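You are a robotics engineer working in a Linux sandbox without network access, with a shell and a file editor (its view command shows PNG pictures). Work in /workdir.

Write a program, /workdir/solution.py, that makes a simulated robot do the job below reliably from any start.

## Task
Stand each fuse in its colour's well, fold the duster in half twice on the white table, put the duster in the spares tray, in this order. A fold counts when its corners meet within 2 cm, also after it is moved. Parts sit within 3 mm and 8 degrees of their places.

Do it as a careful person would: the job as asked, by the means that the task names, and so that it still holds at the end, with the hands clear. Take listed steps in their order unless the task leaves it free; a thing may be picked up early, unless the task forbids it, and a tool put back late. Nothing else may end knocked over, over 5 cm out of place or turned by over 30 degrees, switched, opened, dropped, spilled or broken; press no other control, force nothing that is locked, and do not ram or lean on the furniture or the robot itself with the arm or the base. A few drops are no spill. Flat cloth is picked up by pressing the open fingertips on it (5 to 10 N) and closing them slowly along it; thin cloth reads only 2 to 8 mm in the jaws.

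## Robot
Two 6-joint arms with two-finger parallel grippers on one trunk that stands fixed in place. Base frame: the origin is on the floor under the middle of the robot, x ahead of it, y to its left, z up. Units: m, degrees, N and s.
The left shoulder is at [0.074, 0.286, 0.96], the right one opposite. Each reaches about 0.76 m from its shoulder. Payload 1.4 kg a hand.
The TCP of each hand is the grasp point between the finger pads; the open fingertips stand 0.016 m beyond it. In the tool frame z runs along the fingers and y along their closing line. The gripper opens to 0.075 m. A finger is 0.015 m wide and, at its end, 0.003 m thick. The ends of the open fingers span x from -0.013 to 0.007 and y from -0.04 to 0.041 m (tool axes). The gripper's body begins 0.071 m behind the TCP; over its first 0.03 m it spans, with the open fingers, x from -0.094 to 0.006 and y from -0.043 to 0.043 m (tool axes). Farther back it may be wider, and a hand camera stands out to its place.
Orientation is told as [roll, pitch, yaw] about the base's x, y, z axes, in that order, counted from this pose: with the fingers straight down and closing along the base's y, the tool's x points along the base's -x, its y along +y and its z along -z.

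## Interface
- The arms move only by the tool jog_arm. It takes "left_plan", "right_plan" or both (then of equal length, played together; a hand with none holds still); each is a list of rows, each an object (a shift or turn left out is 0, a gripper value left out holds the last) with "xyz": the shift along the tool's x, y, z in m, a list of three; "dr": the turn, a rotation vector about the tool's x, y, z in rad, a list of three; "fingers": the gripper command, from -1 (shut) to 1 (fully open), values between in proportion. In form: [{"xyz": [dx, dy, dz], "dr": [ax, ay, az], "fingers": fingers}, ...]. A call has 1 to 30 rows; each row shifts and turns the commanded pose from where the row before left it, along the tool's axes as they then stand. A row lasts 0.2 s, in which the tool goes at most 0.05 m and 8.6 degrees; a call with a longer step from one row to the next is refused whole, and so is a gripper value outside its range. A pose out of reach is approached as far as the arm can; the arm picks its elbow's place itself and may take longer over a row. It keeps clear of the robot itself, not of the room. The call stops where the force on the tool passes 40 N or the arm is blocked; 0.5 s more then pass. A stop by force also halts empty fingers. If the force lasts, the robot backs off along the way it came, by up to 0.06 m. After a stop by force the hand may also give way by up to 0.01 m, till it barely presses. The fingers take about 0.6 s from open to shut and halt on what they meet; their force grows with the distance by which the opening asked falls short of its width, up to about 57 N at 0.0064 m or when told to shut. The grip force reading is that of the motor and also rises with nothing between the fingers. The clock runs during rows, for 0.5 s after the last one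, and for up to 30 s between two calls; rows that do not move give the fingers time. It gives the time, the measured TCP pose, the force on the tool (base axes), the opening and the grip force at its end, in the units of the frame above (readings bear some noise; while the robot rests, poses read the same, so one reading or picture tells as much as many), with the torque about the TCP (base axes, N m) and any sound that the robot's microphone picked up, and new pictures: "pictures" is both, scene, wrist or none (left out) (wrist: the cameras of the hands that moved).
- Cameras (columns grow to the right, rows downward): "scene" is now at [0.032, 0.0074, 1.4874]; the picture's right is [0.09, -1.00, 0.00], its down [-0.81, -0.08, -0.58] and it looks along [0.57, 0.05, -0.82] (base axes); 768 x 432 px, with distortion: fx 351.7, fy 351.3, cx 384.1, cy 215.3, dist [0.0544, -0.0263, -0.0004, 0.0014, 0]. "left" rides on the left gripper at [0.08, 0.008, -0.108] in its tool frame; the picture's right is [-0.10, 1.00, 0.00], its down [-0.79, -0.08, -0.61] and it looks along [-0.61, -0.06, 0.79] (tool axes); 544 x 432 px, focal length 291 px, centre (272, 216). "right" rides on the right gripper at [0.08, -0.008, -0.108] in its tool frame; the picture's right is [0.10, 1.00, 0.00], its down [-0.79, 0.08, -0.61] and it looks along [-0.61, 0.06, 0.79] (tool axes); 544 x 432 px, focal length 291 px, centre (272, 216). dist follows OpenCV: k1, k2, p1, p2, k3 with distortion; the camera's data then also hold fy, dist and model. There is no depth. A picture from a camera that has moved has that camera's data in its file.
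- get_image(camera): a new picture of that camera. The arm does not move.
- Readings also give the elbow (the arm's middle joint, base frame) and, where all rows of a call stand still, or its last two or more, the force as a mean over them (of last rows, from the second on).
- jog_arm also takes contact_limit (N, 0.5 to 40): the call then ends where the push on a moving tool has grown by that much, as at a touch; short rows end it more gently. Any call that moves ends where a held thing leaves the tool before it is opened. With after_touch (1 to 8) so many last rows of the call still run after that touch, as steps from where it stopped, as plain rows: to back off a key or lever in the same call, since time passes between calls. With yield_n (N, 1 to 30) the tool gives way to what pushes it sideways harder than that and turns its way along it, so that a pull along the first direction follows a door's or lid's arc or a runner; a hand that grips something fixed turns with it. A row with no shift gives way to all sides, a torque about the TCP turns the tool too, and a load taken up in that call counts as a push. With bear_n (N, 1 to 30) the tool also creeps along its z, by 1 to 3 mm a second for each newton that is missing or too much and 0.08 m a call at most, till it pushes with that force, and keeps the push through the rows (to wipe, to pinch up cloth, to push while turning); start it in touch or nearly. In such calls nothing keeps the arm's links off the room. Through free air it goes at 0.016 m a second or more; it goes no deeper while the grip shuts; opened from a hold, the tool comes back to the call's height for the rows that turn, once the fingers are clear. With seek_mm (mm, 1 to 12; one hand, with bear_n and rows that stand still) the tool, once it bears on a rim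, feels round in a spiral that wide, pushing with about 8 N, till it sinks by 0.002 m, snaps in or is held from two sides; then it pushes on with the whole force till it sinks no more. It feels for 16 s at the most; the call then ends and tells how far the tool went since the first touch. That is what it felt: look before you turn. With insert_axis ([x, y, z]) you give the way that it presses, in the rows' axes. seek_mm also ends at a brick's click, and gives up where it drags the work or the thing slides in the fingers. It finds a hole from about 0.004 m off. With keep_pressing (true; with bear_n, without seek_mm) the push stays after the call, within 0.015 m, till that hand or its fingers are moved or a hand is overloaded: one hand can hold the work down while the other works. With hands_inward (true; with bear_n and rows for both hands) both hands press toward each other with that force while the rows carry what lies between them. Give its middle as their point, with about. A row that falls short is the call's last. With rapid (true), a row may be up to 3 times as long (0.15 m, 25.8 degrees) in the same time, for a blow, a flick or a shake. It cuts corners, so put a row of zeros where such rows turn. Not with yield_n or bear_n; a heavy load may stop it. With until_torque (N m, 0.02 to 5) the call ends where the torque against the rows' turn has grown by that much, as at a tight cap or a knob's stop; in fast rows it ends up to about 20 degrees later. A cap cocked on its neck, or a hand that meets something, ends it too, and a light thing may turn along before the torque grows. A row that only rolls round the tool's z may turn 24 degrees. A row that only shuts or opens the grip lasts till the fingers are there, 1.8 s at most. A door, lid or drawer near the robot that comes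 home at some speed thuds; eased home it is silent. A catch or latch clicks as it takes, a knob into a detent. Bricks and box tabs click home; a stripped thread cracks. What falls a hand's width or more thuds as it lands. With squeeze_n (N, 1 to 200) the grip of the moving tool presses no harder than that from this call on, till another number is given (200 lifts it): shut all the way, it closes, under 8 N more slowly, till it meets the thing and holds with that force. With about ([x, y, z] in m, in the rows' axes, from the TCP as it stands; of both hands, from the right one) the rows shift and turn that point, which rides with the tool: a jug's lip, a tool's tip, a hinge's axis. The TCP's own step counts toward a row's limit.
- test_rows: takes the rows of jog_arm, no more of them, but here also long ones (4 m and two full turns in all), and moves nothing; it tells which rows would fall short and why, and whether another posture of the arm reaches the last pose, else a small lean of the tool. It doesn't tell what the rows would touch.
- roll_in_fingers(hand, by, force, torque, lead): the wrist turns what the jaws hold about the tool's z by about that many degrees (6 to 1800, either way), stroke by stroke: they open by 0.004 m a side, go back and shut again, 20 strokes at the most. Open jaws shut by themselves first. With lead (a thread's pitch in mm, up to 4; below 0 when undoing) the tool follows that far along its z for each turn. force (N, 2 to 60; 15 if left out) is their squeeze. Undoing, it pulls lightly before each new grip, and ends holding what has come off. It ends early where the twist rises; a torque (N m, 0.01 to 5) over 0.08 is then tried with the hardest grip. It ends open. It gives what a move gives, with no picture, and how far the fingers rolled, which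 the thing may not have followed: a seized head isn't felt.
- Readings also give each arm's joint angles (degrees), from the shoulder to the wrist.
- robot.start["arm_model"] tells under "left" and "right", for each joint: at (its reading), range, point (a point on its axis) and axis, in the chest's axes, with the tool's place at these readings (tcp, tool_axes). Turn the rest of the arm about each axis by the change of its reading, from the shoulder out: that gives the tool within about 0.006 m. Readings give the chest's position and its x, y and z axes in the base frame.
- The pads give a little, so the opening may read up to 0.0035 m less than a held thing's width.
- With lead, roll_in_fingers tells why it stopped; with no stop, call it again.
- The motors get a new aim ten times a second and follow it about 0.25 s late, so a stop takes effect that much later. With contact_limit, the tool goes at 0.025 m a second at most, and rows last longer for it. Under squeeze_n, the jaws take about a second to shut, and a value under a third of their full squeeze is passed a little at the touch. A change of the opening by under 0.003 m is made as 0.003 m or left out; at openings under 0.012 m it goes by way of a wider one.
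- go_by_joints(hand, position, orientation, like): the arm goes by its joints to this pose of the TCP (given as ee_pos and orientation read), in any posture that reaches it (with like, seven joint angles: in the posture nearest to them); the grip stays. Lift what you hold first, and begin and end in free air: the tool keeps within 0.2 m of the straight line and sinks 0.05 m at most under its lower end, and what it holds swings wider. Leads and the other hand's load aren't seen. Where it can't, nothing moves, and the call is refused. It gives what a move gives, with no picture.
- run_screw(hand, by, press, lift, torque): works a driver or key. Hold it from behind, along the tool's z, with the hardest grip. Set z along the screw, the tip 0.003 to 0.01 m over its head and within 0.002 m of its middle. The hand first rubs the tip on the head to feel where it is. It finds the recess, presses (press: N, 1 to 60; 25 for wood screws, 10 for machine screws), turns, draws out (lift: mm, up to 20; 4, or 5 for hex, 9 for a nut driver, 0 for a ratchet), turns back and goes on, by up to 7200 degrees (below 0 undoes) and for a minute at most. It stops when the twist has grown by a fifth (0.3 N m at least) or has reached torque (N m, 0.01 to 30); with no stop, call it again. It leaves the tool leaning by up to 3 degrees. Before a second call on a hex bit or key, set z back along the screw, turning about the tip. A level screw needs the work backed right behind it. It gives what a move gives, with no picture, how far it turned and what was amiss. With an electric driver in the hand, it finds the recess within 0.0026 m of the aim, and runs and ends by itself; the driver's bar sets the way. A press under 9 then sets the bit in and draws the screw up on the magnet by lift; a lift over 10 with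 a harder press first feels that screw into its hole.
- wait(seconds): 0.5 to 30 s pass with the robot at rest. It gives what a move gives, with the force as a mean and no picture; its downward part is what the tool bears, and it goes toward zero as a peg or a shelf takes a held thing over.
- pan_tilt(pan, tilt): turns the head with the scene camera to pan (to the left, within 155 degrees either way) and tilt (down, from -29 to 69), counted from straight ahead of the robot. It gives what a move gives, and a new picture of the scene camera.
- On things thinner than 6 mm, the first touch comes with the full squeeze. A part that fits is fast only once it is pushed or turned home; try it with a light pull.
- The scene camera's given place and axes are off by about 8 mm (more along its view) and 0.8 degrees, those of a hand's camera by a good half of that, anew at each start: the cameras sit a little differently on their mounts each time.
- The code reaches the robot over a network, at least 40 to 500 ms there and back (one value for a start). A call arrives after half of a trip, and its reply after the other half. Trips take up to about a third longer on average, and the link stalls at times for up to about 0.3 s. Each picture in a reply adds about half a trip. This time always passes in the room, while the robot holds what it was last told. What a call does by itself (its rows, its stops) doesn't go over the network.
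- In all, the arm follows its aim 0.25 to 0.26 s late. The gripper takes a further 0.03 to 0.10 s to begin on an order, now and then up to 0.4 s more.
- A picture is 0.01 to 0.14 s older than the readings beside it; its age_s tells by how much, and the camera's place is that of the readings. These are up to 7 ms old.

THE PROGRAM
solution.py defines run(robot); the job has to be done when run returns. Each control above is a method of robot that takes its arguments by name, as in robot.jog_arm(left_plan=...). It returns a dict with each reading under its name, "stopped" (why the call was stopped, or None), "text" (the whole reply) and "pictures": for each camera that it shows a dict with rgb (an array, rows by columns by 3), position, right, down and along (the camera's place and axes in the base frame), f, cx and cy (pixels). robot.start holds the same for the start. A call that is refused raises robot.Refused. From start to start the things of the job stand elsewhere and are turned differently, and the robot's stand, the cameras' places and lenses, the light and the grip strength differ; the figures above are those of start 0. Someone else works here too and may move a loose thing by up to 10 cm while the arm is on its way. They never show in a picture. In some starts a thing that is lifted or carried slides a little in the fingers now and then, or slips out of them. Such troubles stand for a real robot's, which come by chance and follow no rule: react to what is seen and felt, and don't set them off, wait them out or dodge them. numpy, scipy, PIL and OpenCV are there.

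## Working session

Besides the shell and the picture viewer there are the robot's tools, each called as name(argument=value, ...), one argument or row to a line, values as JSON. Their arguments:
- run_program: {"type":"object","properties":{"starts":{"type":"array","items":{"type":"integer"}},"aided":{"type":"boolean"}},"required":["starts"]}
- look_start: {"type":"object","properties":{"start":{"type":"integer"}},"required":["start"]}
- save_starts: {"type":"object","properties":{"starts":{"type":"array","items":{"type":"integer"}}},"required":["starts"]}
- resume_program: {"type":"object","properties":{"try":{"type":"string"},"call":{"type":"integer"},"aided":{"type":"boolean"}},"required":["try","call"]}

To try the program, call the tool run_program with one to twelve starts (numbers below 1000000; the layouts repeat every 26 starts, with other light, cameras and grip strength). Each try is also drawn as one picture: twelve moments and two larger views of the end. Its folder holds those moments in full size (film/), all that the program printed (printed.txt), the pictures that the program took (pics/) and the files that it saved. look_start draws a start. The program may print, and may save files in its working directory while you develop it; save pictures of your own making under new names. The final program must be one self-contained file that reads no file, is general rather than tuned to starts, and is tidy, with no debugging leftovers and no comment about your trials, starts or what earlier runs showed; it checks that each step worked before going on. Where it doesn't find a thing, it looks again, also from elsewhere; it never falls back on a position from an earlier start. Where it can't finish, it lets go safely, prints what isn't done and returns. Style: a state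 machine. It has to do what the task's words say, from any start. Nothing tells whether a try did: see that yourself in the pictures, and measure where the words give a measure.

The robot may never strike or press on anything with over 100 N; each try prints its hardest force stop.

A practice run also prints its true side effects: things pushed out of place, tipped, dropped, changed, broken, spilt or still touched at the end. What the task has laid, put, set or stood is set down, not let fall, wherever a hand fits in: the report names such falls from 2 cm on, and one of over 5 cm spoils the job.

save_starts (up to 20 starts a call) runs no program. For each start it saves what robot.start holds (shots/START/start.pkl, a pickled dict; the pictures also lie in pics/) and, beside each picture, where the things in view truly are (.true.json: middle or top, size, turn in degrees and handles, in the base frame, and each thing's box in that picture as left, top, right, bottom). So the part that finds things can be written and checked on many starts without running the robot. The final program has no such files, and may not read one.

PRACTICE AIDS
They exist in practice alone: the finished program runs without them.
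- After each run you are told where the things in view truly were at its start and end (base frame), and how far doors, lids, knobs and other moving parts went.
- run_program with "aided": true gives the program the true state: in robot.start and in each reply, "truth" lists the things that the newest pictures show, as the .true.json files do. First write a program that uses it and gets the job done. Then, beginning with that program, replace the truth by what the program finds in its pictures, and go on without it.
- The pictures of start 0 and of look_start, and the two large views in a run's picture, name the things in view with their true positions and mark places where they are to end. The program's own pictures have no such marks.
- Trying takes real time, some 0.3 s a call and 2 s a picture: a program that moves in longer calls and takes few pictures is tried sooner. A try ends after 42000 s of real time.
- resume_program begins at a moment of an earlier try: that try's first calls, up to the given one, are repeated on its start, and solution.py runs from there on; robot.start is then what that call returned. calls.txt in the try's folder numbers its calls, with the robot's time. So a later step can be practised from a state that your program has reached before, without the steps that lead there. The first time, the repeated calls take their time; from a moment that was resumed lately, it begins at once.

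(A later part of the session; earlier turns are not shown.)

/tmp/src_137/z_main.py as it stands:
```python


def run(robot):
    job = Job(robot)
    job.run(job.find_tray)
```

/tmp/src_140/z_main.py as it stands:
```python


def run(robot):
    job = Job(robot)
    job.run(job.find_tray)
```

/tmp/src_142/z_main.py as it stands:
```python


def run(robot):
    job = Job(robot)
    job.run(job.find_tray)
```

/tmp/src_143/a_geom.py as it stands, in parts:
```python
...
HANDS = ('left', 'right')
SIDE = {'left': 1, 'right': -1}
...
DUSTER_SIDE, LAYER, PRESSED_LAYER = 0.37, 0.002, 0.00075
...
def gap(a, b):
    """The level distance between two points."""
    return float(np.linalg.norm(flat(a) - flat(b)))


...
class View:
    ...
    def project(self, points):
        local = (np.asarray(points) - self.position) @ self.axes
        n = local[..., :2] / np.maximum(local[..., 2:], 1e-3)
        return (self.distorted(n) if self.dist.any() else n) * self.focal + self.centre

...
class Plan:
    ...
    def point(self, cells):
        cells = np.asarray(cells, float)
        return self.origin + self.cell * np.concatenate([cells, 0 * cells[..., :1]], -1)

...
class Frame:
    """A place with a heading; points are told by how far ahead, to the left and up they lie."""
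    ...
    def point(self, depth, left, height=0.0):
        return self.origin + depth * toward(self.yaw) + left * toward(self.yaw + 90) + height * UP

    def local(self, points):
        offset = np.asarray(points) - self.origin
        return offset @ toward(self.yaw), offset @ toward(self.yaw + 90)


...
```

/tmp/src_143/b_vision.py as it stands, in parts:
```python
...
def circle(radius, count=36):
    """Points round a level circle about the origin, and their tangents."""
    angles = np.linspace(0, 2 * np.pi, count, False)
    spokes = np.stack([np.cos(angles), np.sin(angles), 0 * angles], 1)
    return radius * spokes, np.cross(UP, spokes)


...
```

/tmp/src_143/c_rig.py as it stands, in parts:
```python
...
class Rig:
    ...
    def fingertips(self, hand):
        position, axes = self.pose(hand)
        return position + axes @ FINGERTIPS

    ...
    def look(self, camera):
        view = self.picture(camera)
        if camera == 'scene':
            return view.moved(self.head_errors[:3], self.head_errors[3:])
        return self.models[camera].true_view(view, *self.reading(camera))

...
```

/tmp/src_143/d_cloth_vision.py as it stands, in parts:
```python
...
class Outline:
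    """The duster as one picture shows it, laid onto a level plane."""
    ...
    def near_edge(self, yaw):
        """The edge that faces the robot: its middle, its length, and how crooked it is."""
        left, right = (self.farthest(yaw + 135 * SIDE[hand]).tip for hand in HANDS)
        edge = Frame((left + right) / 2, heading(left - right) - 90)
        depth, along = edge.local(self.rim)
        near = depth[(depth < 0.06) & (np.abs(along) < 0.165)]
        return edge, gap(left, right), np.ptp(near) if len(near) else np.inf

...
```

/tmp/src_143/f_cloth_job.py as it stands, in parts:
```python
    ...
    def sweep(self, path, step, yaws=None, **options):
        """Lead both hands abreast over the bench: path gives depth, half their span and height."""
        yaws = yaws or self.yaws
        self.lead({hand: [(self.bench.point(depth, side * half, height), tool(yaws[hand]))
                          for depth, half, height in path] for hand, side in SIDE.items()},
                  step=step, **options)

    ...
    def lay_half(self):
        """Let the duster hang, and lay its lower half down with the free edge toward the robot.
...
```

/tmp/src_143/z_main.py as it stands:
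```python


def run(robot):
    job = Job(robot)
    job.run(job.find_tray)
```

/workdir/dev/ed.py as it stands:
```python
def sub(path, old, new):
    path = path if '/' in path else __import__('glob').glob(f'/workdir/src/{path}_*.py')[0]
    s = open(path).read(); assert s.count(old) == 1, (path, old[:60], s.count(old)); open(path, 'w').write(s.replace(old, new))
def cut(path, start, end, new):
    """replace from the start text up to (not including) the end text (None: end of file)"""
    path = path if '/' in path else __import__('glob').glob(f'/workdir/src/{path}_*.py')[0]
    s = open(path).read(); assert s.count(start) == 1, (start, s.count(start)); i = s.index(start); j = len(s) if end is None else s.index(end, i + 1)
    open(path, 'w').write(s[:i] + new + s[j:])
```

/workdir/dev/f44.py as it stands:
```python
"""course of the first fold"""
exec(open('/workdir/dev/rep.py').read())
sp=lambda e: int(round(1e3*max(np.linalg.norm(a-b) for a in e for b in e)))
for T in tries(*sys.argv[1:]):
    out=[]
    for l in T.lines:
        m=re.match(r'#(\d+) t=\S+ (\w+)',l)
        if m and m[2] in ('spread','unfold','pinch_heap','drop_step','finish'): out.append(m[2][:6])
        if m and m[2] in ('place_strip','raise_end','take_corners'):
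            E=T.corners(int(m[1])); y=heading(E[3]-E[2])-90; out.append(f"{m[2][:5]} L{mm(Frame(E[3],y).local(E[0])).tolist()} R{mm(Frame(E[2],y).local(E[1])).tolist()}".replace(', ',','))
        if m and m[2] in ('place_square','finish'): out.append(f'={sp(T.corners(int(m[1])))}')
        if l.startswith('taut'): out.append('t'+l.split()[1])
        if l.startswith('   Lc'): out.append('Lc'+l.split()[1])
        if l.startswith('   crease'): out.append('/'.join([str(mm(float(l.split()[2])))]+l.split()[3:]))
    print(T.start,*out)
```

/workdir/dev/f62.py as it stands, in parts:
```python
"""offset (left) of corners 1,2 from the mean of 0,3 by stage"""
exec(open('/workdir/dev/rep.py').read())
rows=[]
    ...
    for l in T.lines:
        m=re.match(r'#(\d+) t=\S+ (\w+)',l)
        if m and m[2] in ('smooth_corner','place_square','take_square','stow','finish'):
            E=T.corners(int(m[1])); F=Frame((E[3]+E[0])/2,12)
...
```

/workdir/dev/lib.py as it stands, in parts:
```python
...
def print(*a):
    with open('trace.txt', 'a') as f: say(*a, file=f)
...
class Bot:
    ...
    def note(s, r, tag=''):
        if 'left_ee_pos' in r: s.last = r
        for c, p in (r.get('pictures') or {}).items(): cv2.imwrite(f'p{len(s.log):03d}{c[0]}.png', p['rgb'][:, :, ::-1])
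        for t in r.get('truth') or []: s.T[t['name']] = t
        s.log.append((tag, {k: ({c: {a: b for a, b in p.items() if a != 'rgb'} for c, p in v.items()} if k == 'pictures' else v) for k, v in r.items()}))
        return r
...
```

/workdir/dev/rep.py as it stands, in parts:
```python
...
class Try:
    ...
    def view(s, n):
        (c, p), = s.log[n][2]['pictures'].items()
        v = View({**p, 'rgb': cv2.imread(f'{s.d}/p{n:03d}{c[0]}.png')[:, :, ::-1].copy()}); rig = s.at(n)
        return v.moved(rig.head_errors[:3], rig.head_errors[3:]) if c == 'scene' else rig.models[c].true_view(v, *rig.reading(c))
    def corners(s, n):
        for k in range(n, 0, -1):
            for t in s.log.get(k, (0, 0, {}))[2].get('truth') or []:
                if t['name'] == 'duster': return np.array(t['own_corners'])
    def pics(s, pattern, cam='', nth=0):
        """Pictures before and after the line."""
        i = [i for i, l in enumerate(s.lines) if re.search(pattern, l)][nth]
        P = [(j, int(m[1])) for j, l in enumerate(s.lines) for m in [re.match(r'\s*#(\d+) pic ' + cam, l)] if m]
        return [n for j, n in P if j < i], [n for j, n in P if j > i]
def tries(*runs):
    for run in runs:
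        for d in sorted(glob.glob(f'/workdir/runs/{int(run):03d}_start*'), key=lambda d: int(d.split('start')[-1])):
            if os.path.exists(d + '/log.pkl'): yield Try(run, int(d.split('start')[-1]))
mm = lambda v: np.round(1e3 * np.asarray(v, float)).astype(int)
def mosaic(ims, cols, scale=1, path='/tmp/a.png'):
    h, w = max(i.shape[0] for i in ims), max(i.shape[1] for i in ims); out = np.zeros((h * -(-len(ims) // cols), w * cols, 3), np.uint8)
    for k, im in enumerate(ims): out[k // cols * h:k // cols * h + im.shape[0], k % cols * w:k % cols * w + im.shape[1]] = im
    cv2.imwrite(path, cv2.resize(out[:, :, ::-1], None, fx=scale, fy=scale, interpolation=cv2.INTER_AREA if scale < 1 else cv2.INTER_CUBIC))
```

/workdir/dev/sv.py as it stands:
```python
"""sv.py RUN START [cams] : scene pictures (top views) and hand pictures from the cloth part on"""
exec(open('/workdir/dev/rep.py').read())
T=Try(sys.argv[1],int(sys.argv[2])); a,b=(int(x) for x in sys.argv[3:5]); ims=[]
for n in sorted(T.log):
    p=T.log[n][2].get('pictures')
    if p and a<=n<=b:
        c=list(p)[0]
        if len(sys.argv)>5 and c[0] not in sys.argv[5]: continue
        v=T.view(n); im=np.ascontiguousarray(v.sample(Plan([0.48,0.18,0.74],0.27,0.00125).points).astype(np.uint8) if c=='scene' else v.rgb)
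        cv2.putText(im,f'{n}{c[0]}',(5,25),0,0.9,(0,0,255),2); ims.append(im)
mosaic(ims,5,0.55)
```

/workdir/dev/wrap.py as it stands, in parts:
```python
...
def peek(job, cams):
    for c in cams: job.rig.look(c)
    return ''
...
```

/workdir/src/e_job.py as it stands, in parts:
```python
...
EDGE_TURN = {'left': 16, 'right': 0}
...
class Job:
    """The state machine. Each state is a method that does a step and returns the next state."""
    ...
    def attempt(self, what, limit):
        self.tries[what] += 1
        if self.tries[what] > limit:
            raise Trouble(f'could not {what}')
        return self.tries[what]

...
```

View /tmp/a.png

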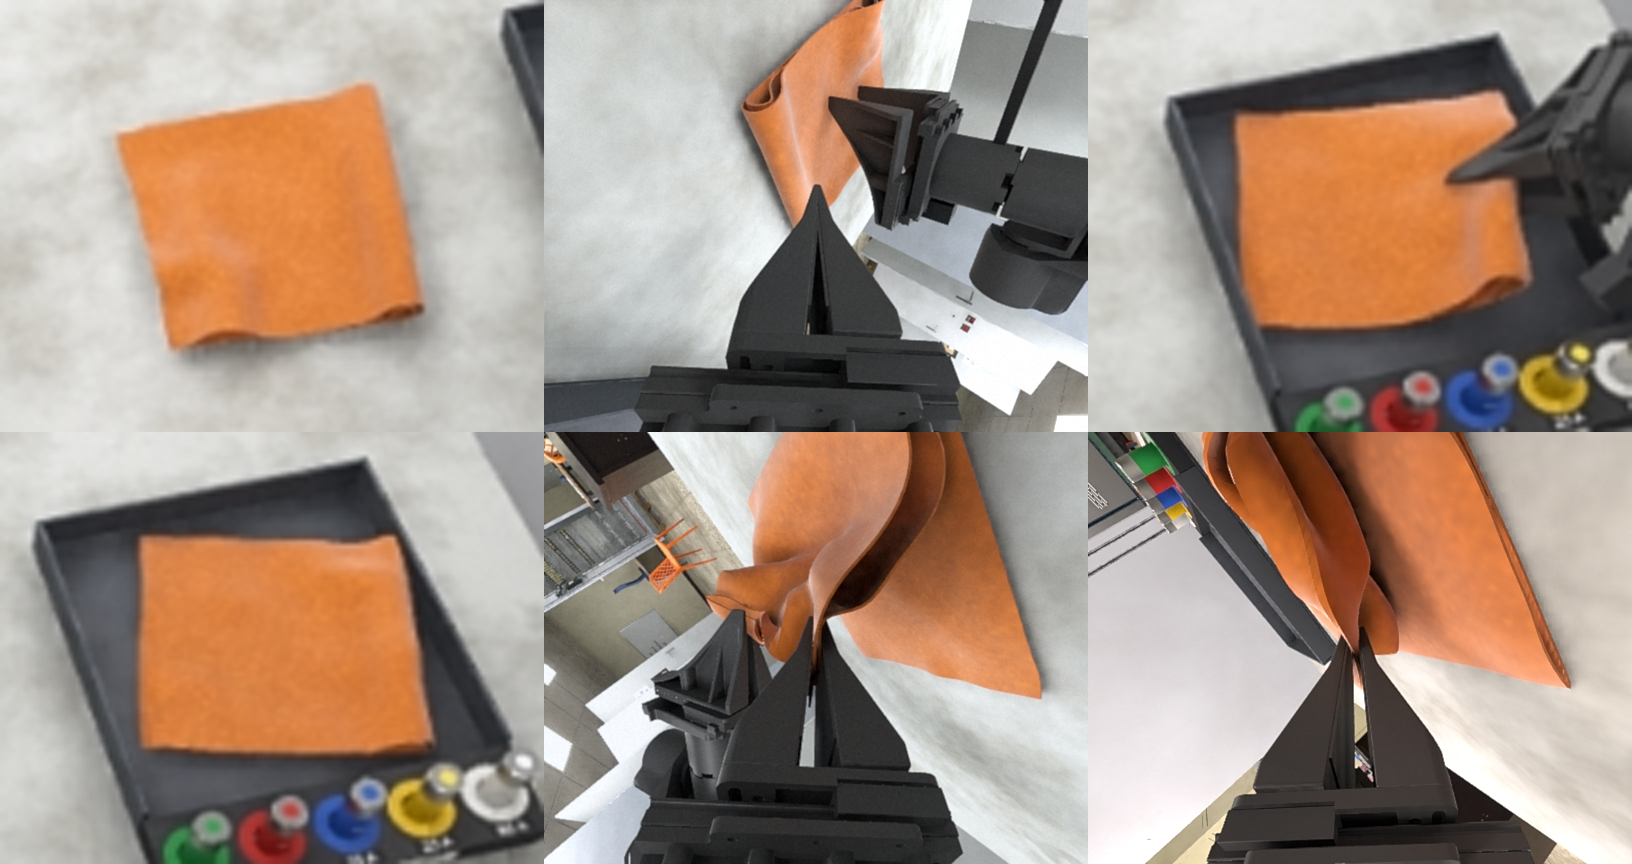

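```bash
cd /workdir && python dev/build.py extra=w1 stop=survey_duster; sed -n 1,177p src/d_cloth_vision.py
```

```text
2156 lines


# ------------------------------------------------------------------------------------ the duster

class Corner:
    """A square corner of the duster's outline: its tip, the way that it points, and how plain it is."""

    def __init__(self, tip, bearing, plainness=1.0):
        self.tip, self.bearing, self.plainness = np.asarray(tip, float), float(bearing), plainness

    def inside(self, depth):
        return self.tip - depth * toward(self.bearing)


class Outline:
    """The duster as one picture shows it, laid onto a level plane."""

    def __init__(self, view, middle, half=0.45, cell=0.0015):
        self.plan = Plan(middle, half, cell)
        self.rgb, self.seen = view.sample(self.plan.points), view.shows(self.plan.points, 2)
        red, _, blue = np.moveaxis(view.rgb.astype(np.float32), 2, 0)
        masks = colour_masks(view.rgb)
        glaring = masks['yellow'] & (red > 225)     # overexposed orange turns yellow
        orange = ndimage.binary_dilation((masks['orange'] | glaring) & (blue < 0.7 * red))
        warmth = view.sample(self.plan.points, (red - blue) * orange) * self.seen
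        plain = cv2.dilate(warmth, np.ones((7, 7), np.uint8))
        labels, _ = ndimage.label((warmth > 0.5 * plain) & (warmth > 25))
        sizes = np.bincount(labels.ravel(), warmth.ravel() ** 2, minlength=2)[1:]
        self.mask = ndimage.binary_fill_holes(labels == 1 + sizes.argmax())
        self.area = self.mask.sum() * cell ** 2
        rims = cv2.findContours(self.mask.astype(np.uint8), cv2.RETR_EXTERNAL, cv2.CHAIN_APPROX_NONE)[0]
        cells = rims[0][:, 0] if rims else np.zeros((0, 2), int)
        self.rim = self.plan.point(cells)
        self.edge = self.rim[ndimage.binary_erosion(self.seen, iterations=3)[cells[:, 1], cells[:, 0]]]

    def corners(self, side=0.03):
        """The places where two straight edges of this length meet squarely, the plainest first."""
        count, found = int(side / self.plan.cell), []
        if len(self.rim) < 6 * count:
            return found
        before, after = np.roll(self.rim, count, 0) - self.rim, np.roll(self.rim, -count, 0) - self.rim
        bend = np.arctan2(np.cross(before, after)[:, 2], (before * after).sum(1)) % (2 * np.pi)
        for index in np.nonzero((bend == ndimage.minimum_filter1d(bend, count, mode='wrap'))
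                                & (bend < 2.2))[0]:
            lines = []
            for way in (-1, 1):
                points = self.rim[(index + way * np.arange(3, count + 1)) % len(self.rim), :2]
                _, spread, axes = np.linalg.svd(points - points.mean(0), full_matrices=False)
                along = axes[0] * np.sign(axes[0] @ (points[-1] - points[0]))
                lines.append((points.mean(0), along, spread[1] / np.sqrt(len(points))))
            (first, one, rough), (second, other, rougher) = lines
            angle = np.degrees(np.arccos(np.clip(one @ other, -1, 1)))
            if abs(angle - 90) < 35:
                tip = first + one * np.linalg.solve(np.array([one, -other]).T, second - first)[0]
                tip = at_level(tip, self.rim[0, 2])
                misfit = np.array([(angle - 90) / 20, rough / 0.0012, rougher / 0.0012,
                                   gap(tip, self.rim[index]) / 0.006])
                found.append(Corner(tip, heading(-one - other), np.exp(-0.5 * misfit @ misfit)))
        return sorted(found, key=lambda corner: -corner.plainness)

    def plainest_pair(self):
        """The two plainest corners that may share an edge and that the hands get at, or None."""
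        pairs = [dict(zip(HANDS, sorted(pair, key=lambda corner: -corner.tip[1])))
                 for pair in itertools.combinations(self.corners(), 2)
                 if gap(pair[0].tip, pair[1].tip) < DUSTER_SIDE + 0.03]
        pairs = [pair for pair in pairs if pair['left'].tip[1] - pair['right'].tip[1] > 0.15
                 and all(abs(heading(pair[hand].tip - ARM_BASE[hand])) < 62 for hand in HANDS)]
        return max(pairs, default=None, key=lambda pair: np.prod([c.plainness for c in pair.values()]))

    def square_corner(self, guess, play=0):
        """The corner near a guess and turned from it by no more than play (degrees), or None."""
        fits = [self.fitted(Corner(guess.tip, guess.bearing + by)) for by in range(-play, play + 1, 3)]
        return max(filter(None, fits), default=None,
                   key=lambda corner: corner.plainness - 0.005 * abs(corner.bearing - guess.bearing))

    def fitted(self, guess, reach=0.045):
        """The corner near a guess, as its two edges place it, even if its tip is bent; or None."""
        rim = self.edge[np.linalg.norm(flat(self.edge - guess.tip), axis=1) < reach]
        if len(rim) < 20:
            return None
        tip = rim[np.argmax(rim @ toward(guess.bearing))]
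        normals, scatters, lengths = (toward(guess.bearing + 45), toward(guess.bearing - 45)), [], []
        for _ in range(2):
            for normal, along in (normals, normals[::-1]):
                out, back = (self.edge - tip) @ normal, (tip - self.edge) @ along
                edge = out[(back > 0.008) & (back < 0.032) & (np.abs(out) < 0.014)]
                if len(edge) < 0.012 / self.plan.cell:
                    return None
                shift = np.median(edge)
                tip = tip + shift * normal
                scatters.append(np.median(np.abs(edge - shift)))
                lengths.append(np.exp(-((out - shift)[(back > 0) & (back < 0.07)] / 0.003) ** 2).sum())
        plainness = sum(lengths[2:]) * self.plan.cell / 0.14
        return Corner(tip, guess.bearing, plainness) if max(scatters[2:]) < 0.003 else None

    def farthest(self, bearing):
        return Corner(self.rim[np.argmax(self.rim @ toward(bearing))], bearing)

    def near_edge(self, yaw):
        """The edge that faces the robot: its middle, its length, and how crooked it is."""
        left, right = (self.farthest(yaw + 135 * SIDE[hand]).tip for hand in HANDS)
        edge = Frame((left + right) / 2, heading(left - right) - 90)
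        depth, along = edge.local(self.rim)
        near = depth[(depth < 0.06) & (np.abs(along) < 0.165)]
        return edge, gap(left, right), np.ptp(near) if len(near) else np.inf

    def border(self, point, bearing):
        """Where the cloth ends, going from a point on it along a bearing; None if that isn't seen."""
        way = Frame(point, bearing)
        depth, left = way.local(self.edge)
        ahead = depth[(np.abs(left) < 0.015) & (depth > 0)]
        return way.point(np.median(ahead), 0) if len(ahead) else None

    def across(self, point, bearing):
        """How long the cloth is along a bearing, through a point on it; None if that isn't seen."""
        ends = [self.border(point, bearing + by) for by in (0, 180)]
        return None if any(end is None for end in ends) else gap(*ends)

    def shade(self, point, bearing):
        """The darkest band beside a border, against the cloth farther in: 1 if it lies flat there."""
        border = self.border(point, bearing)
        if border is None:
            return 1.0
        depth, left = Frame(border, bearing).local(self.plan.points)
        bands = [self.rgb[(np.abs(depth + inward) < 0.001) & (np.abs(left) < 0.025)].mean()
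                 for inward in np.arange(0.008, 0.065, 0.002)]
        return min(bands[:11]) / np.median(bands[-10:])

    def left_end(self, yaw):
        """The near left corner of a strip that is turned near to a yaw, as its edges place it."""
        tip = Frame(self.farthest(yaw + 135).tip, yaw)
        points = [self.border(tip.point(depth, left), yaw + by) for depth, left, by in (
            (0.045, -0.04, 90), (0.15, -0.04, 90), (0.04, -0.11, 180), (0.04, -0.03, 180))]
        if any(point is None for point in points):
            return tip
        yaw = (heading(points[1] - points[0]) + heading(points[3] - points[2]) - 90) / 2
        end = Frame((points[0] + points[1]) / 2, yaw)
        return Frame(end.point(end.local(points[3])[0], 0), yaw)

    def box(self, yaw):
        """The rectangle that fits, turned near to a yaw: its near right corner, depth and width."""
        yaw += wrapped(cv2.minAreaRect(self.rim[:, :2].astype(np.float32))[2] - yaw, 90)
        middle = Frame(self.plan.points[self.mask].mean(0), yaw)
        local = middle.local(self.rim)
        (near, far), (right, left) = [
            [np.median(out[(way * out > 0) & (np.abs(along) <= 0.7 * np.abs(along).max())])
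             for way in (-1, 1)] for out, along in (local, local[::-1])]
        return Frame(middle.point(near, right), yaw), far - near, left - right


def jaws(point, axes, opening, rise):
    """The point between the fingertips, and their axes, where the lower one is over a point."""
    return point + axes[:, 1] * (opening + 0.0046) / 2 + rise * UP, axes


class Pinch:
    """A way of taking flat cloth: one fingertip pins it down while the outer one sweeps in to it.

    outer is 1 for the finger on the hand's left, -1 for the other, and 0 if both are to sweep."""
    OPENING, FORCE = 0.052, 7

    def __init__(self, hand, pin, yaw, outer, layers=1):
        self.thickness = layers * PRESSED_LAYER
        self.pin, self.yaw, self.outer = pin + self.thickness * UP, yaw, outer
        for self.lean in range(0, 51, 2):
            spots = self.spot(self.OPENING), self.spot(self.OPENING, 0.025), self.spot(0.02)
            if all(reachable(hand, *tips_at(*spot), elbow=30) for spot in spots):
                break

    def spot(self, opening, rise=0.0):
        """The point between the fingertips, and axes tilted to keep the outer one on the table."""
        span = opening + 0.0046
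        tilt = min(np.degrees((self.thickness + 0.00125) / span) - 1, 11)
        axes = stance(self.yaw, self.lean, self.outer * tilt)
        return self.pin + self.outer * axes[:, 1] * span / 2 + rise * UP, axes
```

run_program(
  starts=[1697],
  aided=true,
)

```text
start 1697: the program ran to its end; ended at 50 s after 30 calls; force stops 0; side effects: none; picture: runs/144_start1697/film.png
truly, at the start (base frame, m): green spare fuse middle [0.346, -0.268, 0.769], turned -77.0 degrees; red spare fuse middle [0.345, -0.072, 0.769], turned -89.0 degrees; blue spare fuse middle [0.474, -0.442, 0.769], turned -98.0 degrees; yellow spare fuse middle [0.299, -0.18, 0.769], turned -73.0 degrees; white spare fuse middle [0.337, -0.315, 0.769], turned -67.0 degrees; duster middle [0.425, 0.256, 0.762], its own corners [[0.354, 0.333, 0.741], [0.354, 0.203, 0.768], [0.421, 0.153, 0.741], [0.514, 0.389, 0.741]], 29% lying open; white table top [0.513, 0.06, 0.74], turned -75.0 degrees; spares tray top [0.589, -0.23, 0.744], turned -75.0 degrees; spares tray middle [0.559, -0.238, 0.755], turned -75.0 degrees
truly, at the end (base frame, m): green spare fuse middle [0.346, -0.268, 0.769], turned -77.0 degrees; red spare fuse middle [0.345, -0.072, 0.769], turned -89.0 degrees; blue spare fuse middle [0.474, -0.442, 0.769], turned -98.0 degrees; yellow spare fuse middle [0.299, -0.18, 0.769], turned -73.0 degrees; white spare fuse middle [0.337, -0.315, 0.769], turned -67.0 degrees; duster middle [0.425, 0.256, 0.762], its own corners [[0.354, 0.333, 0.741], [0.354, 0.203, 0.768], [0.421, 0.153, 0.741], [0.514, 0.389, 0.741]], 29% lying open; white table top [0.513, 0.06, 0.74], turned -75.0 degrees; spares tray top [0.589, -0.23, 0.744], turned -75.0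 degrees; spares tray middle [0.559, -0.238, 0.755], turned -75.0 degrees
Not done: stand the fuses in their wells; fold the duster twice; put the duster in the tray
```

```bash
cd /workdir && grep bench runs/144_start1697/trace.txt; cat > dev/w4.py <<'E'
def laid(self, what):
    outline = Outline(self.rig.look('scene'), self.bench.point(0.1, 0), 0.35)
    edge, length, crooked = outline.near_edge(self.bench.yaw)
    note('laid', what, self.bench.local(edge.origin), edge.yaw, length, crooked)
def probe(self):
    self.yaws = {hand: self.bench.yaw + 45 * SIDE[hand] + EDGE_TURN[hand] for hand in HANDS}
    self.sweep([(0, 0.166, 0.3), (-0.06, 0.169, 0.405)], 0.03)
    note('hang', [self.rig.fingertips(h) for h in HANDS], peek(self, ['scene', 'left', 'right']))
    self.sweep([(-0.04, 0.169, 0.38), (0.05, 0.169, 0.328)], 0.022, onward=True)
    note('touch', [self.rig.fingertips(h) for h in HANDS], peek(self, ['scene']))
    self.sweep([(0.11, 0.169, 0.25), (0.26, 0.169, 0.23)], 0.022, onward=True)
    note('drag', [self.rig.fingertips(h) for h in HANDS]); laid(self, 'dragged')
    self.lay_half(); laid(self, 'after drag')
    self.lay_half(); laid(self, 'again')
Job.probe = probe
E
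python dev/build.py extra=w4 resume=144_start1697:survey_duster start=probe
```

```text
bench [0.3 0.18 0.7358] 2 [0.385 0.08 0.7358]
resume runs/144_start1697 call 30 survey_duster
2160 lines
```

resume_program(
  try="143_start1697",
  call=166,
  aided=true,
)

```text
start 1697: the program ran to its end; ended at 336 s after 18 calls; force stops 0; side effects: kit cloth is still touched; picture: runs/145_start1697/film.png
truly, at the start (base frame, m): green spare fuse middle [0.346, -0.268, 0.769], turned -77.0 degrees; red spare fuse middle [0.345, -0.072, 0.769], turned -89.0 degrees; blue spare fuse middle [0.474, -0.442, 0.769], turned -98.0 degrees; yellow spare fuse middle [0.299, -0.18, 0.769], turned -73.0 degrees; white spare fuse middle [0.337, -0.315, 0.769], turned -67.0 degrees; duster middle [0.425, 0.256, 0.762], its own corners [[0.354, 0.333, 0.741], [0.354, 0.203, 0.768], [0.421, 0.153, 0.741], [0.514, 0.389, 0.741]], 29% lying open; white table top [0.513, 0.06, 0.74], turned -75.0 degrees; spares tray top [0.589, -0.23, 0.744], turned -75.0 degrees; spares tray middle [0.559, -0.238, 0.755], turned -75.0 degrees
truly, at the end (base frame, m): green spare fuse middle [0.409, -0.172, 0.773], turned -109.0 degrees; red spare fuse middle [0.422, -0.222, 0.773], turned -89.0 degrees; duster middle [0.514, 0.196, 0.766], its own corners [[0.568, 0.358, 0.872], [0.578, 0.025, 0.859], [0.36, 0.001, 0.741], [0.35, 0.372, 0.741]], 68% lying open; white table top [0.513, 0.06, 0.74], turned -75.0 degrees; spares tray top [0.589, -0.23, 0.744], turned -75.0 degrees; spares tray middle [0.559, -0.238, 0.755], turned -75.0 degrees
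Not done: stand the fuses in their wells; fold the duster twice; put the duster in the tray
```

```bash
cd /workdir; R=$(ls runs | tail -1 | cut -c1-3); cat runs/${R}_start1697/trace.txt | cut -c1-170; python dev/sv.py $R 1697 0 500 slr
```

```text
#30 t=302 probe
TRUTH [[225 344 422] [250 17 412] [235 18 57] [221 386 82]] top 422 | 0-3 [3 -42 340] 1-2 [15 -2 355] 2-3 [1 -368 -25] spread 496
  #32 pic scene
TRUTH [[225 344 422] [250 17 413] [243 17 56] [222 385 82]] top 422 | 0-3 [2 -41 340] 1-2 [7 0 357] 2-3 [8 -369 -26] spread 496
  #33 pic left
TRUTH [[225 344 422] [250 17 413] [259 17 55] [225 385 82]] top 422 | 0-3 [-1 -41 340] 1-2 [-9 0 358] 2-3 [21 -369 -27] spread 496
  #34 pic right
TRUTH [[225 344 422] [250 17 413] [263 17 54] [226 384 82]] top 422 | 0-3 [-2 -40 340] 1-2 [-13 0 359] 2-3 [24 -368 -28] spread 495
hang ([0.2408 0.3439 1.1428], [0.2501 0.0222 1.1359]) 
TRUTH [[342 349 347] [360 24 335] [342 14 1] [347 380 1]] top 347 | 0-3 [-6 -31 346] 1-2 [18 9 334] 2-3 [-18 -366 0] spread 488
  #36 pic scene
TRUTH [[342 348 347] [360 24 335] [342 14 1] [345 381 2]] top 347 | 0-3 [-4 -33 345] 1-2 [18 9 334] 2-3 [-16 -367 -1] spread 488
touch ([0.3483 0.3454 1.0633], [0.3608 0.024 1.0567]) 
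TRUTH [[552 362 256] [568 30 237] [423 20 1] [444 372 1]] top 256 | 0-3 [108 -14 255] 1-2 [145 5 236] 2-3 [-33 -351 0] spread 446
drag ([0.5594 0.3552 0.9702], [0.5729 0.0298 0.9605])
  #38 pic scene
TRUTH [[553 362 256] [568 30 237] [423 20 1] [444 372 1]] top 256 | 0-3 [109 -14 255] 1-2 [145 5 236] 2-3 [-33 -351 0] spread 446
laid dragged (0.1288, 0.02251) -3.691 0.3728 0.01647
TRUTH [[227 344 420] [253 10 413] [252 12 55] [241 378 85]] top 420 | 0-3 [-15 -33 335] 1-2 [1 -2 358] 2-3 [-2 -366 -30] spread 494
TRUTH [[571 362 135] [579 26 116] [346 10 1] [352 377 1]] top 135 | 0-3 [218 -23 134] 1-2 [233 8 115] 2-3 [-19 -367 0] spread 439
TRUTH [[568 363 135] [572 23 120] [346 10 1] [352 377 1]] top 135 | 0-3 [215 -22 134] 1-2 [226 5 119] 2-3 [-19 -367 0] spread 438
TRUTH [[568 360 127] [577 28 111] [348 9 1] [351 378 1]] top 127 | 0-3 [216 -26 126] 1-2 [230 11 110] 2-3 [-16 -369 0] spread 433
taut 347 (1.9, 1.9)
  #43 pic scene
laid after drag (0.04371, 0.01422) -1.169 0.3676 0.006029
TRUTH [[225 342 423] [248 8 420] [235 7 63] [234 378 84]] top 423 | 0-3 [-10 -36 339] 1-2 [13 1 357] 2-3 [-12 -371 -21] spread 500
TRUTH [[572 362 140] [580 26 123] [361 1 1] [349 372 1]] top 140 | 0-3 [223 -18 139] 1-2 [220 17 122] 2-3 [-1 -371 0] spread 441
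TRUTH [[568 363 139] [575 21 134] [359 1 1] [351 372 1]] top 139 | 0-3 [217 -17 138] 1-2 [217 12 133] 2-3 [-5 -371 0] spread 440
TRUTH [[568 358 132] [578 25 119] [360 1 1] [350 372 1]] top 132 | 0-3 [217 -22 131] 1-2 [219 16 118] 2-3 [-3 -371 0] spread 433
taut 345 (1.9, 1.9)
  #48 pic scene
laid again (0.04947, 0.007268) 0.6987 0.369 0.004445
```

View /tmp/a.png

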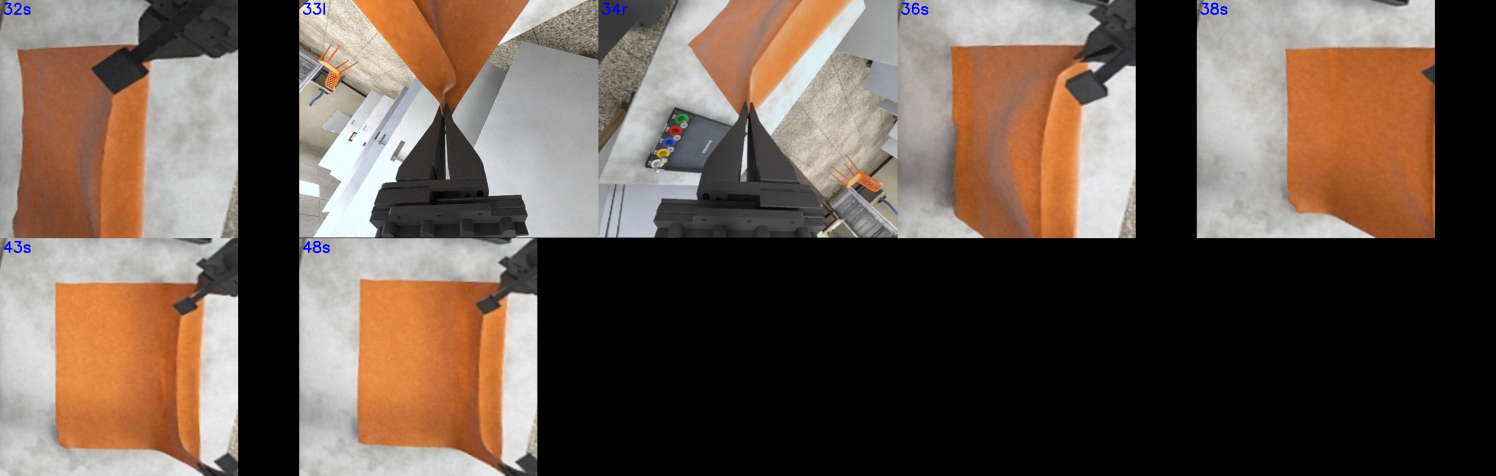

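```bash
cd /workdir && PYTHONPATH=dev python - <<'E'
from ed import sub
sub('f', """        rig = self.rig
        self.attempt('lay the duster out', 24)
        self.sweep([(0, 0.166, 0.3), (-0.06, 0.169, 0.405)], 0.03)
        self.sweep([(-0.04, 0.169, 0.38), *np.linspace((0.05, 0.169, 0.328), (0.27, 0.169, 0.11), 6)],
                   0.022, onward=True)
""", """        rig = self.rig
        self.hang_and_lower(np.linspace((0.05, 0.328), (0.27, 0.11), 6))
""")
sub('f', """    def lay_half(self):
""", """    def hang_and_lower(self, path):
        \"\"\"Let the duster hang clear of the table, then lead its held edge through depths and heights.\"\"\"
        self.sweep([(0, 0.166, 0.3), (-0.06, 0.169, 0.405)], 0.03)
        self.sweep([(depth, 0.169, height) for depth, height in [(-0.04, 0.38), *path]], 0.022, onward=True)

    def drag_edge(self):
        \"\"\"Drag the free edge over the table, which draws out what has curled under.\"\"\"
        self.hang_and_lower([(0.05, 0.328), (0.11, 0.25), (0.26, 0.23)])
        return self.lay_half

    def lay_half(self):
""")
sub('f', """\"\"\"Let the duster hang, and lay its lower half down with the free edge toward the robot.""", """\"\"\"Lay the duster's lower half down with the free edge toward the robot.""")
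sub('f', """        if abs(length - DUSTER_SIDE) > 0.035 or gap(edge.origin, self.bench.origin) > 0.16:
            return self.lay_half if self.tries['lay the duster out'] % 4 else self.drop_step
        if crooked > 0.014 and self.tries['lay the duster out'] % 4:
            return self.lay_half
""", """        useless = abs(length - DUSTER_SIDE) > 0.035 or gap(edge.origin, self.bench.origin) > 0.16
        if (useless or crooked > 0.014) and self.attempt('lay the free edge straight', 40) % 4:
            return self.drag_edge
        if useless:
            return self.drop_step
""")
E
cat > dev/f63.py <<'E'
"""least spread while on the table"""
exec(open('/workdir/dev/rep.py').read())
rows=[]
al=lambda E: max(np.linalg.norm(a-b) for a in E for b in E)
pr=lambda E: max(np.linalg.norm(E[i]-E[(i+1)%4]) for i in range(4))
for T in tries(*sys.argv[1:]):
    S={m[2]:int(m[1]) for l in T.lines for m in [re.match(r'#(\d+) t=\S+ (\w+)',l)] if m}
    if 'finish' not in S: continue
    Es=[T.corners(n) for n in range(S['smooth_corner'],S['stow']+1)]; E=min(Es,key=al); F=T.corners(S['finish'])
    rows.append((mm(al(E)),mm(min(map(pr,Es))),mm(al(F)),T.run,T.start,str([[*mm(Frame(E[3],12).local(E[i])).tolist(),int(mm(E[i][2]-E[3][2]))] for i in (0,1,2)]).replace(' ','')))
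rows.sort(); print(len(rows),[int(r[0]) for r in rows])
for r in rows:
    if r[0]>17 or r[2]>18: print(*r)
E
python dev/f63.py 116 120 122 128 137 138 142
```

```text
80 [5, 5, 5, 6, 6, 7, 7, 7, 8, 8, 8, 8, 9, 9, 9, 9, 10, 10, 10, 10, 10, 10, 10, 10, 10, 10, 10, 11, 11, 11, 11, 11, 11, 11, 12, 12, 12, 12, 12, 12, 12, 12, 13, 13, 13, 13, 13, 13, 14, 14, 14, 14, 14, 14, 14, 14, 15, 15, 15, 15, 15, 15, 15, 15, 16, 16, 19, 19, 19, 20, 25, 26, 26, 26, 32, 33, 38, 42, 42, 46]
10 10 22 122 1464 [[1,0,2],[-5,-7,4],[-6,2,2]]
11 11 34 122 1456 [[-2,-5,1],[-1,-11,3],[-2,-8,8]]
19 14 14 142 1675 [[1,7,1],[3,19,0],[-1,13,8]]
19 16 19 137 1600 [[2,6,0],[-14,2,0],[-15,0,3]]
19 17 15 128 2010 [[0,-4,5],[-3,-19,3],[-5,-15,4]]
20 20 14 137 1604 [[-5,-1,3],[15,1,3],[-1,-1,7]]
25 25 6 142 1667 [[-1,4,2],[-4,-10,22],[1,3,21]]
26 20 9 128 2074 [[2,1,12],[-2,-18,18],[-3,0,13]]
26 25 9 122 1459 [[0,-1,4],[-10,-23,2],[-12,-20,3]]
26 26 28 138 1650 [[-1,-1,5],[17,8,3],[-4,-6,6]]
32 32 43 116 1288 [[-25,-11,-3],[-27,-14,-3],[-26,-18,3]]
33 33 37 137 1603 [[-10,-7,1],[8,21,0],[13,3,6]]
38 38 16 138 1652 [[-4,1,2],[5,1,3],[-13,-24,25]]
42 41 40 120 1352 [[39,3,9],[5,-7,2],[2,-16,6]]
42 42 42 128 2036 [[35,1,4],[3,-27,6],[6,-19,14]]
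46 46 48 138 1638 [[-23,-24,2],[-21,-12,0],[-32,-33,4]]
```

```bash
cd /workdir && cat > dev/f64.py <<'E'
"""course of 1-2 through the second fold"""
exec(open('/workdir/dev/rep.py').read())
for a in sys.argv[1:]:
    T=Try(*map(int,a.split(':'))); on=False; out=[]; last=None
    for l in T.lines:
        m=re.match(r'#(\d+) t=\S+ (\w+)',l)
        if m and m[2]=='raise_end': on=True
        if m and m[2]=='place_square': break
        if not on: continue
        if m: out.append(m[2][:6].upper())
        elif l.startswith('TRUTH'):
            v=re.search(r'1-2 (\[.*?\])',l)[1]; w=np.array(v[1:-1].split(),int)
            if last is None or np.abs(w-last).max()>2: out.append(v); last=w
        elif l.split() and l.split()[0] in('closed','slid','stack','aimed','alone','released'): out.append(l.split()[0][:3])
        elif l.startswith('   end'): out.append('drawn'+l.split()[-1])
    print(a,*out)
E
python dev/f64.py 138:1650 137:1604 137:1603 137:1600 142:1667 138:1652; cat dev/f51.py; cat dev/sq.py
```

```text
138:1650 RAISE_ [21 3 8] clo [23 6 10] TAKE_C drawn0.02016 [22 10 6] sli [18 12 15] sli [27 1 2] sli [25 6 -2] sli [21 3 -10] clo FOLD_O [20 1 -7] sta [17 -2 -12] aim rel alo [23 8 -18] [21 16 -7] rel SMOOTH [22 14 -4] SURVEY
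137:1604 RAISE_ [14 3 12] clo [16 8 17] TAKE_C drawn0.02286 sli [13 22 22] sli [21 8 11] sli sli [20 -1 -7] clo FOLD_O [20 2 -7] sta [17 -1 -13] aim rel alo [15 2 -3] rel SMOOTH SURVEY
137:1603 RAISE_ [-7 2 7] clo [3 4 8] TAKE_C drawn0.045 [-3 3 12] sli [-13 0 26] sli [10 -19 15] sli [13 -18 12] sli clo DROP_S [14 -25 16] [3 1 12] SURVEY [-1 -1 7] PLACE_ RAISE_ [-7 0 6] clo [-3 2 2] TAKE_C drawn0.024 sli sli [-5 3 5] sli sli [-1 -2 3] clo FOLD_O [-2 3 1] sta [-4 -2 -2] aim rel alo [3 5 -10] [6 5 -9] rel SMOOTH [-4 18 -6] SURVEY
137:1600 RAISE_ [3 10 9] clo [0 10 9] TAKE_C drawn0.01993 sli sli [9 -2 1] sli [7 2 5] sli [-1 5 2] clo FOLD_O [-3 3 -6] sta [-6 -6 -6] [-5 -9 -3] aim rel alo [3 -6 -5] [2 1 -5] rel SMOOTH SURVEY
142:1667 RAISE_ [3 7 9] clo TAKE_C drawn0.01684 sli [2 10 4] sli [5 9 5] sli sli [0 7 -1] clo FOLD_O [-1 2 -8] sta [-3 -7 -7] [-3 -10 -4] aim rel alo [-2 -12 -12] [0 -18 6] rel SMOOTH SURVEY
138:1652 RAISE_ [18 -1 8] clo [18 3 11] TAKE_C drawn0.01729 [25 6 6] sli [-8 3 54] sli [24 -35 16] sli sli [21 -41 2] clo FOLD_O [31 -3 32] sta [27 31 10] [21 36 -5] aim rel alo [13 39 -9] [18 32 -19] rel SMOOTH [20 24 -22] SURVEY
"""right camera after release"""
exec(open('/workdir/dev/rep.py').read())
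ims=[]
for run,st in [(120,1352),(122,1459),(137,1603),(132,1569),(137,1600),(137,1604),(128,2024),(137,1606),(128,2065)]:
    T=Try(run,st); n=T.pics('released','right',-2)[0][-1]; v=T.view(n); im=v.rgb.copy()
    for k,p in enumerate(v.project(T.corners(n))): cv2.circle(im,tuple(int(x) for x in p),2,[(255,0,0),(0,255,0),(0,0,255),(0,0,0)][k],-1)
    cv2.putText(im,str(st),(5,25),0,.8,(0,0,255),2); ims.append(im)
mosaic(ims,3,0.9)
"""sq.py which RUNS: top views of the folded square (which: table | tray), 1.25 px per mm"""
exec(open('/workdir/dev/rep.py').read())
import json
def views(d):
    out=[]
    for f in sorted(glob.glob(d+'/pics/*scene.png')):
        j=json.load(open(f[:-4]+'.json')); out.append((f,j))
    return out
def mk(f,j):
    j=dict(j); j.setdefault('f',j.get('fx')); return View({**j,'rgb':cv2.imread(f)[:,:,::-1].copy()})
ims=[]
for run in sys.argv[2:]:
    for d in sorted(glob.glob(f'/workdir/runs/{int(run):03d}_start*')):
        V=views(d); f,j=V[-1] if sys.argv[1]=='tray' else None or V[-1]
        if sys.argv[1]=='table':
            for f,j in V[::-1][2:]:
                o=Outline(mk(f,j),np.array([.5,0,.745]),.6)
                if o.area>0.028 and o.plan.points[o.mask].mean(0)[1]>-0.1: break
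        v=mk(f,j); o=Outline(v,np.array([.5,0,.748]),.6)
        fr,dp,w=o.box(12)
        g=np.array([[fr.point(a,b) for b in np.arange(.215,-.015,-.001)] for a in np.arange(.215,-.015,-.001)])
        im=np.ascontiguousarray(v.sample(g)).astype(np.uint8); cv2.putText(im,d[-4:],(150,222),0,.6,(0,0,255),2); ims.append(im)
mosaic(ims,6,1.1)
```

```bash
cd /workdir && (python dev/f44.py 137; python dev/f44.py 138) | sed 's/pinch_ spread//' | cut -c1-170; cat > dev/f65.py <<'E'
"""pictures around the release of the second fold"""
exec(open('/workdir/dev/rep.py').read())
ims=[]
for a in sys.argv[1:]:
    T=Try(*map(int,a.split(':')))
    ns=[T.pics('landed','right',-1)[0][-1],T.pics('landed','left',-1)[1][0],T.pics('released','right',-2)[0][-1],T.pics('stroked','left',-1)[0][-1]]
    for n in ns:
        v=T.view(n); im=v.rgb.copy()
        for k,p in enumerate(v.project(T.corners(n))): cv2.circle(im,tuple(int(x) for x in p),3,[(255,0,0),(0,255,0),(0,0,255),(0,0,0)][k],-1)
        cv2.putText(im,f'{T.start} {n}',(5,25),0,.8,(0,0,255),2); ims.append(im)
mosaic(ims,4,0.7)
E
python dev/f65.py 142:1667 128:2074 122:1459 128:2010
```

```text
1600  t350 Lc212 164 185 place L[6,5] R[1,12] raise L[4,5] R[-3,14] take_ L[4,6] R[0,10] =19 finish =19
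1601  t355 Lc228 175 189 place L[-3,8] R[9,1] raise L[-3,6] R[5,6] take_ L[-3,6] R[8,7] =14 finish =11
1602  t346 Lc204 188 194 t346 Lc221 187 191 t347 Lc229 181 191 place L[4,-5] R[13,4] raise L[1,-1] R[11,5] take_ L[1,-1] R[10,8] =15 finish =14
1603  t343 Lc221 172 179 t345 Lc237 171 179 t344 Lc240 172 180 t343 Lc244 182 186 place L[-12,-4] R[3,5] raise L[-11,-4] R[3,4] take_ L[-12,-5] R[4,4] drop_s place L[-11,
1604  t355 Lc203 171 190 place L[-5,0] R[13,1] raise L[-5,-1] R[10,3] take_ L[-6,-2] R[16,8] =21 finish =14
1605  t352 Lc239 174 189 place L[1,2] R[10,1] raise L[1,4] R[5,6] take_ L[3,1] R[5,4] =13 finish =10
1606  t344 Lc226 167 190 place L[-1,3] R[8,3] raise L[-1,1] R[6,5] take_ L[-2,1] R[5,6] =11 finish =8
1607  t340 Lc205 181 185 t340 Lc222 188 189 t340 Lc222 185 188 t341 Lc225 188 189 place L[-4,3] R[4,8] raise L[-5,-2] R[4,8] take_ L[-4,0] R[3,8] =11 finish =11
1608  t357 Lc228 172 189 place L[0,-1] R[12,-2] raise L[-1,-2] R[11,-1] take_ L[-2,-3] R[16,3] =15 finish =10
1609  t345 Lc200 156 170 t346 Lc207 160 173 t347 Lc215 166 177 t347 Lc210 170 187 place L[3,-1] R[-1,9] raise L[1,-1] R[-1,11] take_ L[1,-1] R[4,8] =13 finish =11
1610  t345 Lc207 174 188 place L[1,-1] R[11,1] raise L[-2,-2] R[9,3] take_ L[-2,-2] R[8,4] =16 finish =13
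1611  t335 Lc191 174 189 place L[1,1] R[3,7] raise L[-1,1] R[2,9] take_ L[-1,1] R[4,7] =11 finish =12
1638  t342 156 170 t343 160 174 t344 166 180 place L[-11,-20] R[4,-5] raise L[-24,-21] R[4,-6] take_ L[-24,-22] R[10,-5] =49 finish =48
1640  t348 167 190 place L[1,-1] R[0,6] raise L[-2,-1] R[-1,5] take_ L[-1,-1] R[10,6] =15 finish =16
1642  t348 158 175 t348 164 188 place L[-5,-1] R[5,6] raise L[-3,-1] R[2,7] take_ L[-3,-1] R[6,4] =11 finish =16
1644  t353 166 189 place L[-2,2] R[6,0] raise L[-3,1] R[5,5] take_ L[-2,0] R[6,7] =13 finish =7
1646  t353 171 188 place L[-1,-1] R[15,-2] raise L[-1,0] R[10,6] take_ L[1,-7] R[34,7] drop_s pinch_
1648  t350 174 191 place L[-3,3] R[8,4] raise L[-1,3] R[5,5] take_ L[0,2] R[6,7] =7 finish =9
1650  t354 176 188 place L[1,-2] R[19,-3] raise L[-1,-2] R[16,0] take_ L[1,-1] R[24,5] =27 finish =28
1652  t364 170 186 place L[-4,3] R[16,-4] raise L[-3,0] R[14,-1] take_ L[-3,0] R[19,3] =39 finish =16
1655  t343 163 185 place L[-2,2] R[6,4] raise L[-2,1] R[5,5] take_ L[-2,1] R[6,8] =9 finish =11
1656  t355 172 188 place L[-3,1] R[7,1] raise L[-3,0] R[4,5] take_ L[-3,1] R[6,4] =15 finish =13
1660  t355 172 188 place L[-6,3] R[8,1] raise L[-5,2] R[5,4] take_ L[-4,2] R[7,6] =13 finish =8
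1662  t340 166 186 place L[7,-1] R[3,8] raise L[0,1] R[2,10] take_ L[1,1] R[5,6] =5 finish =8
```

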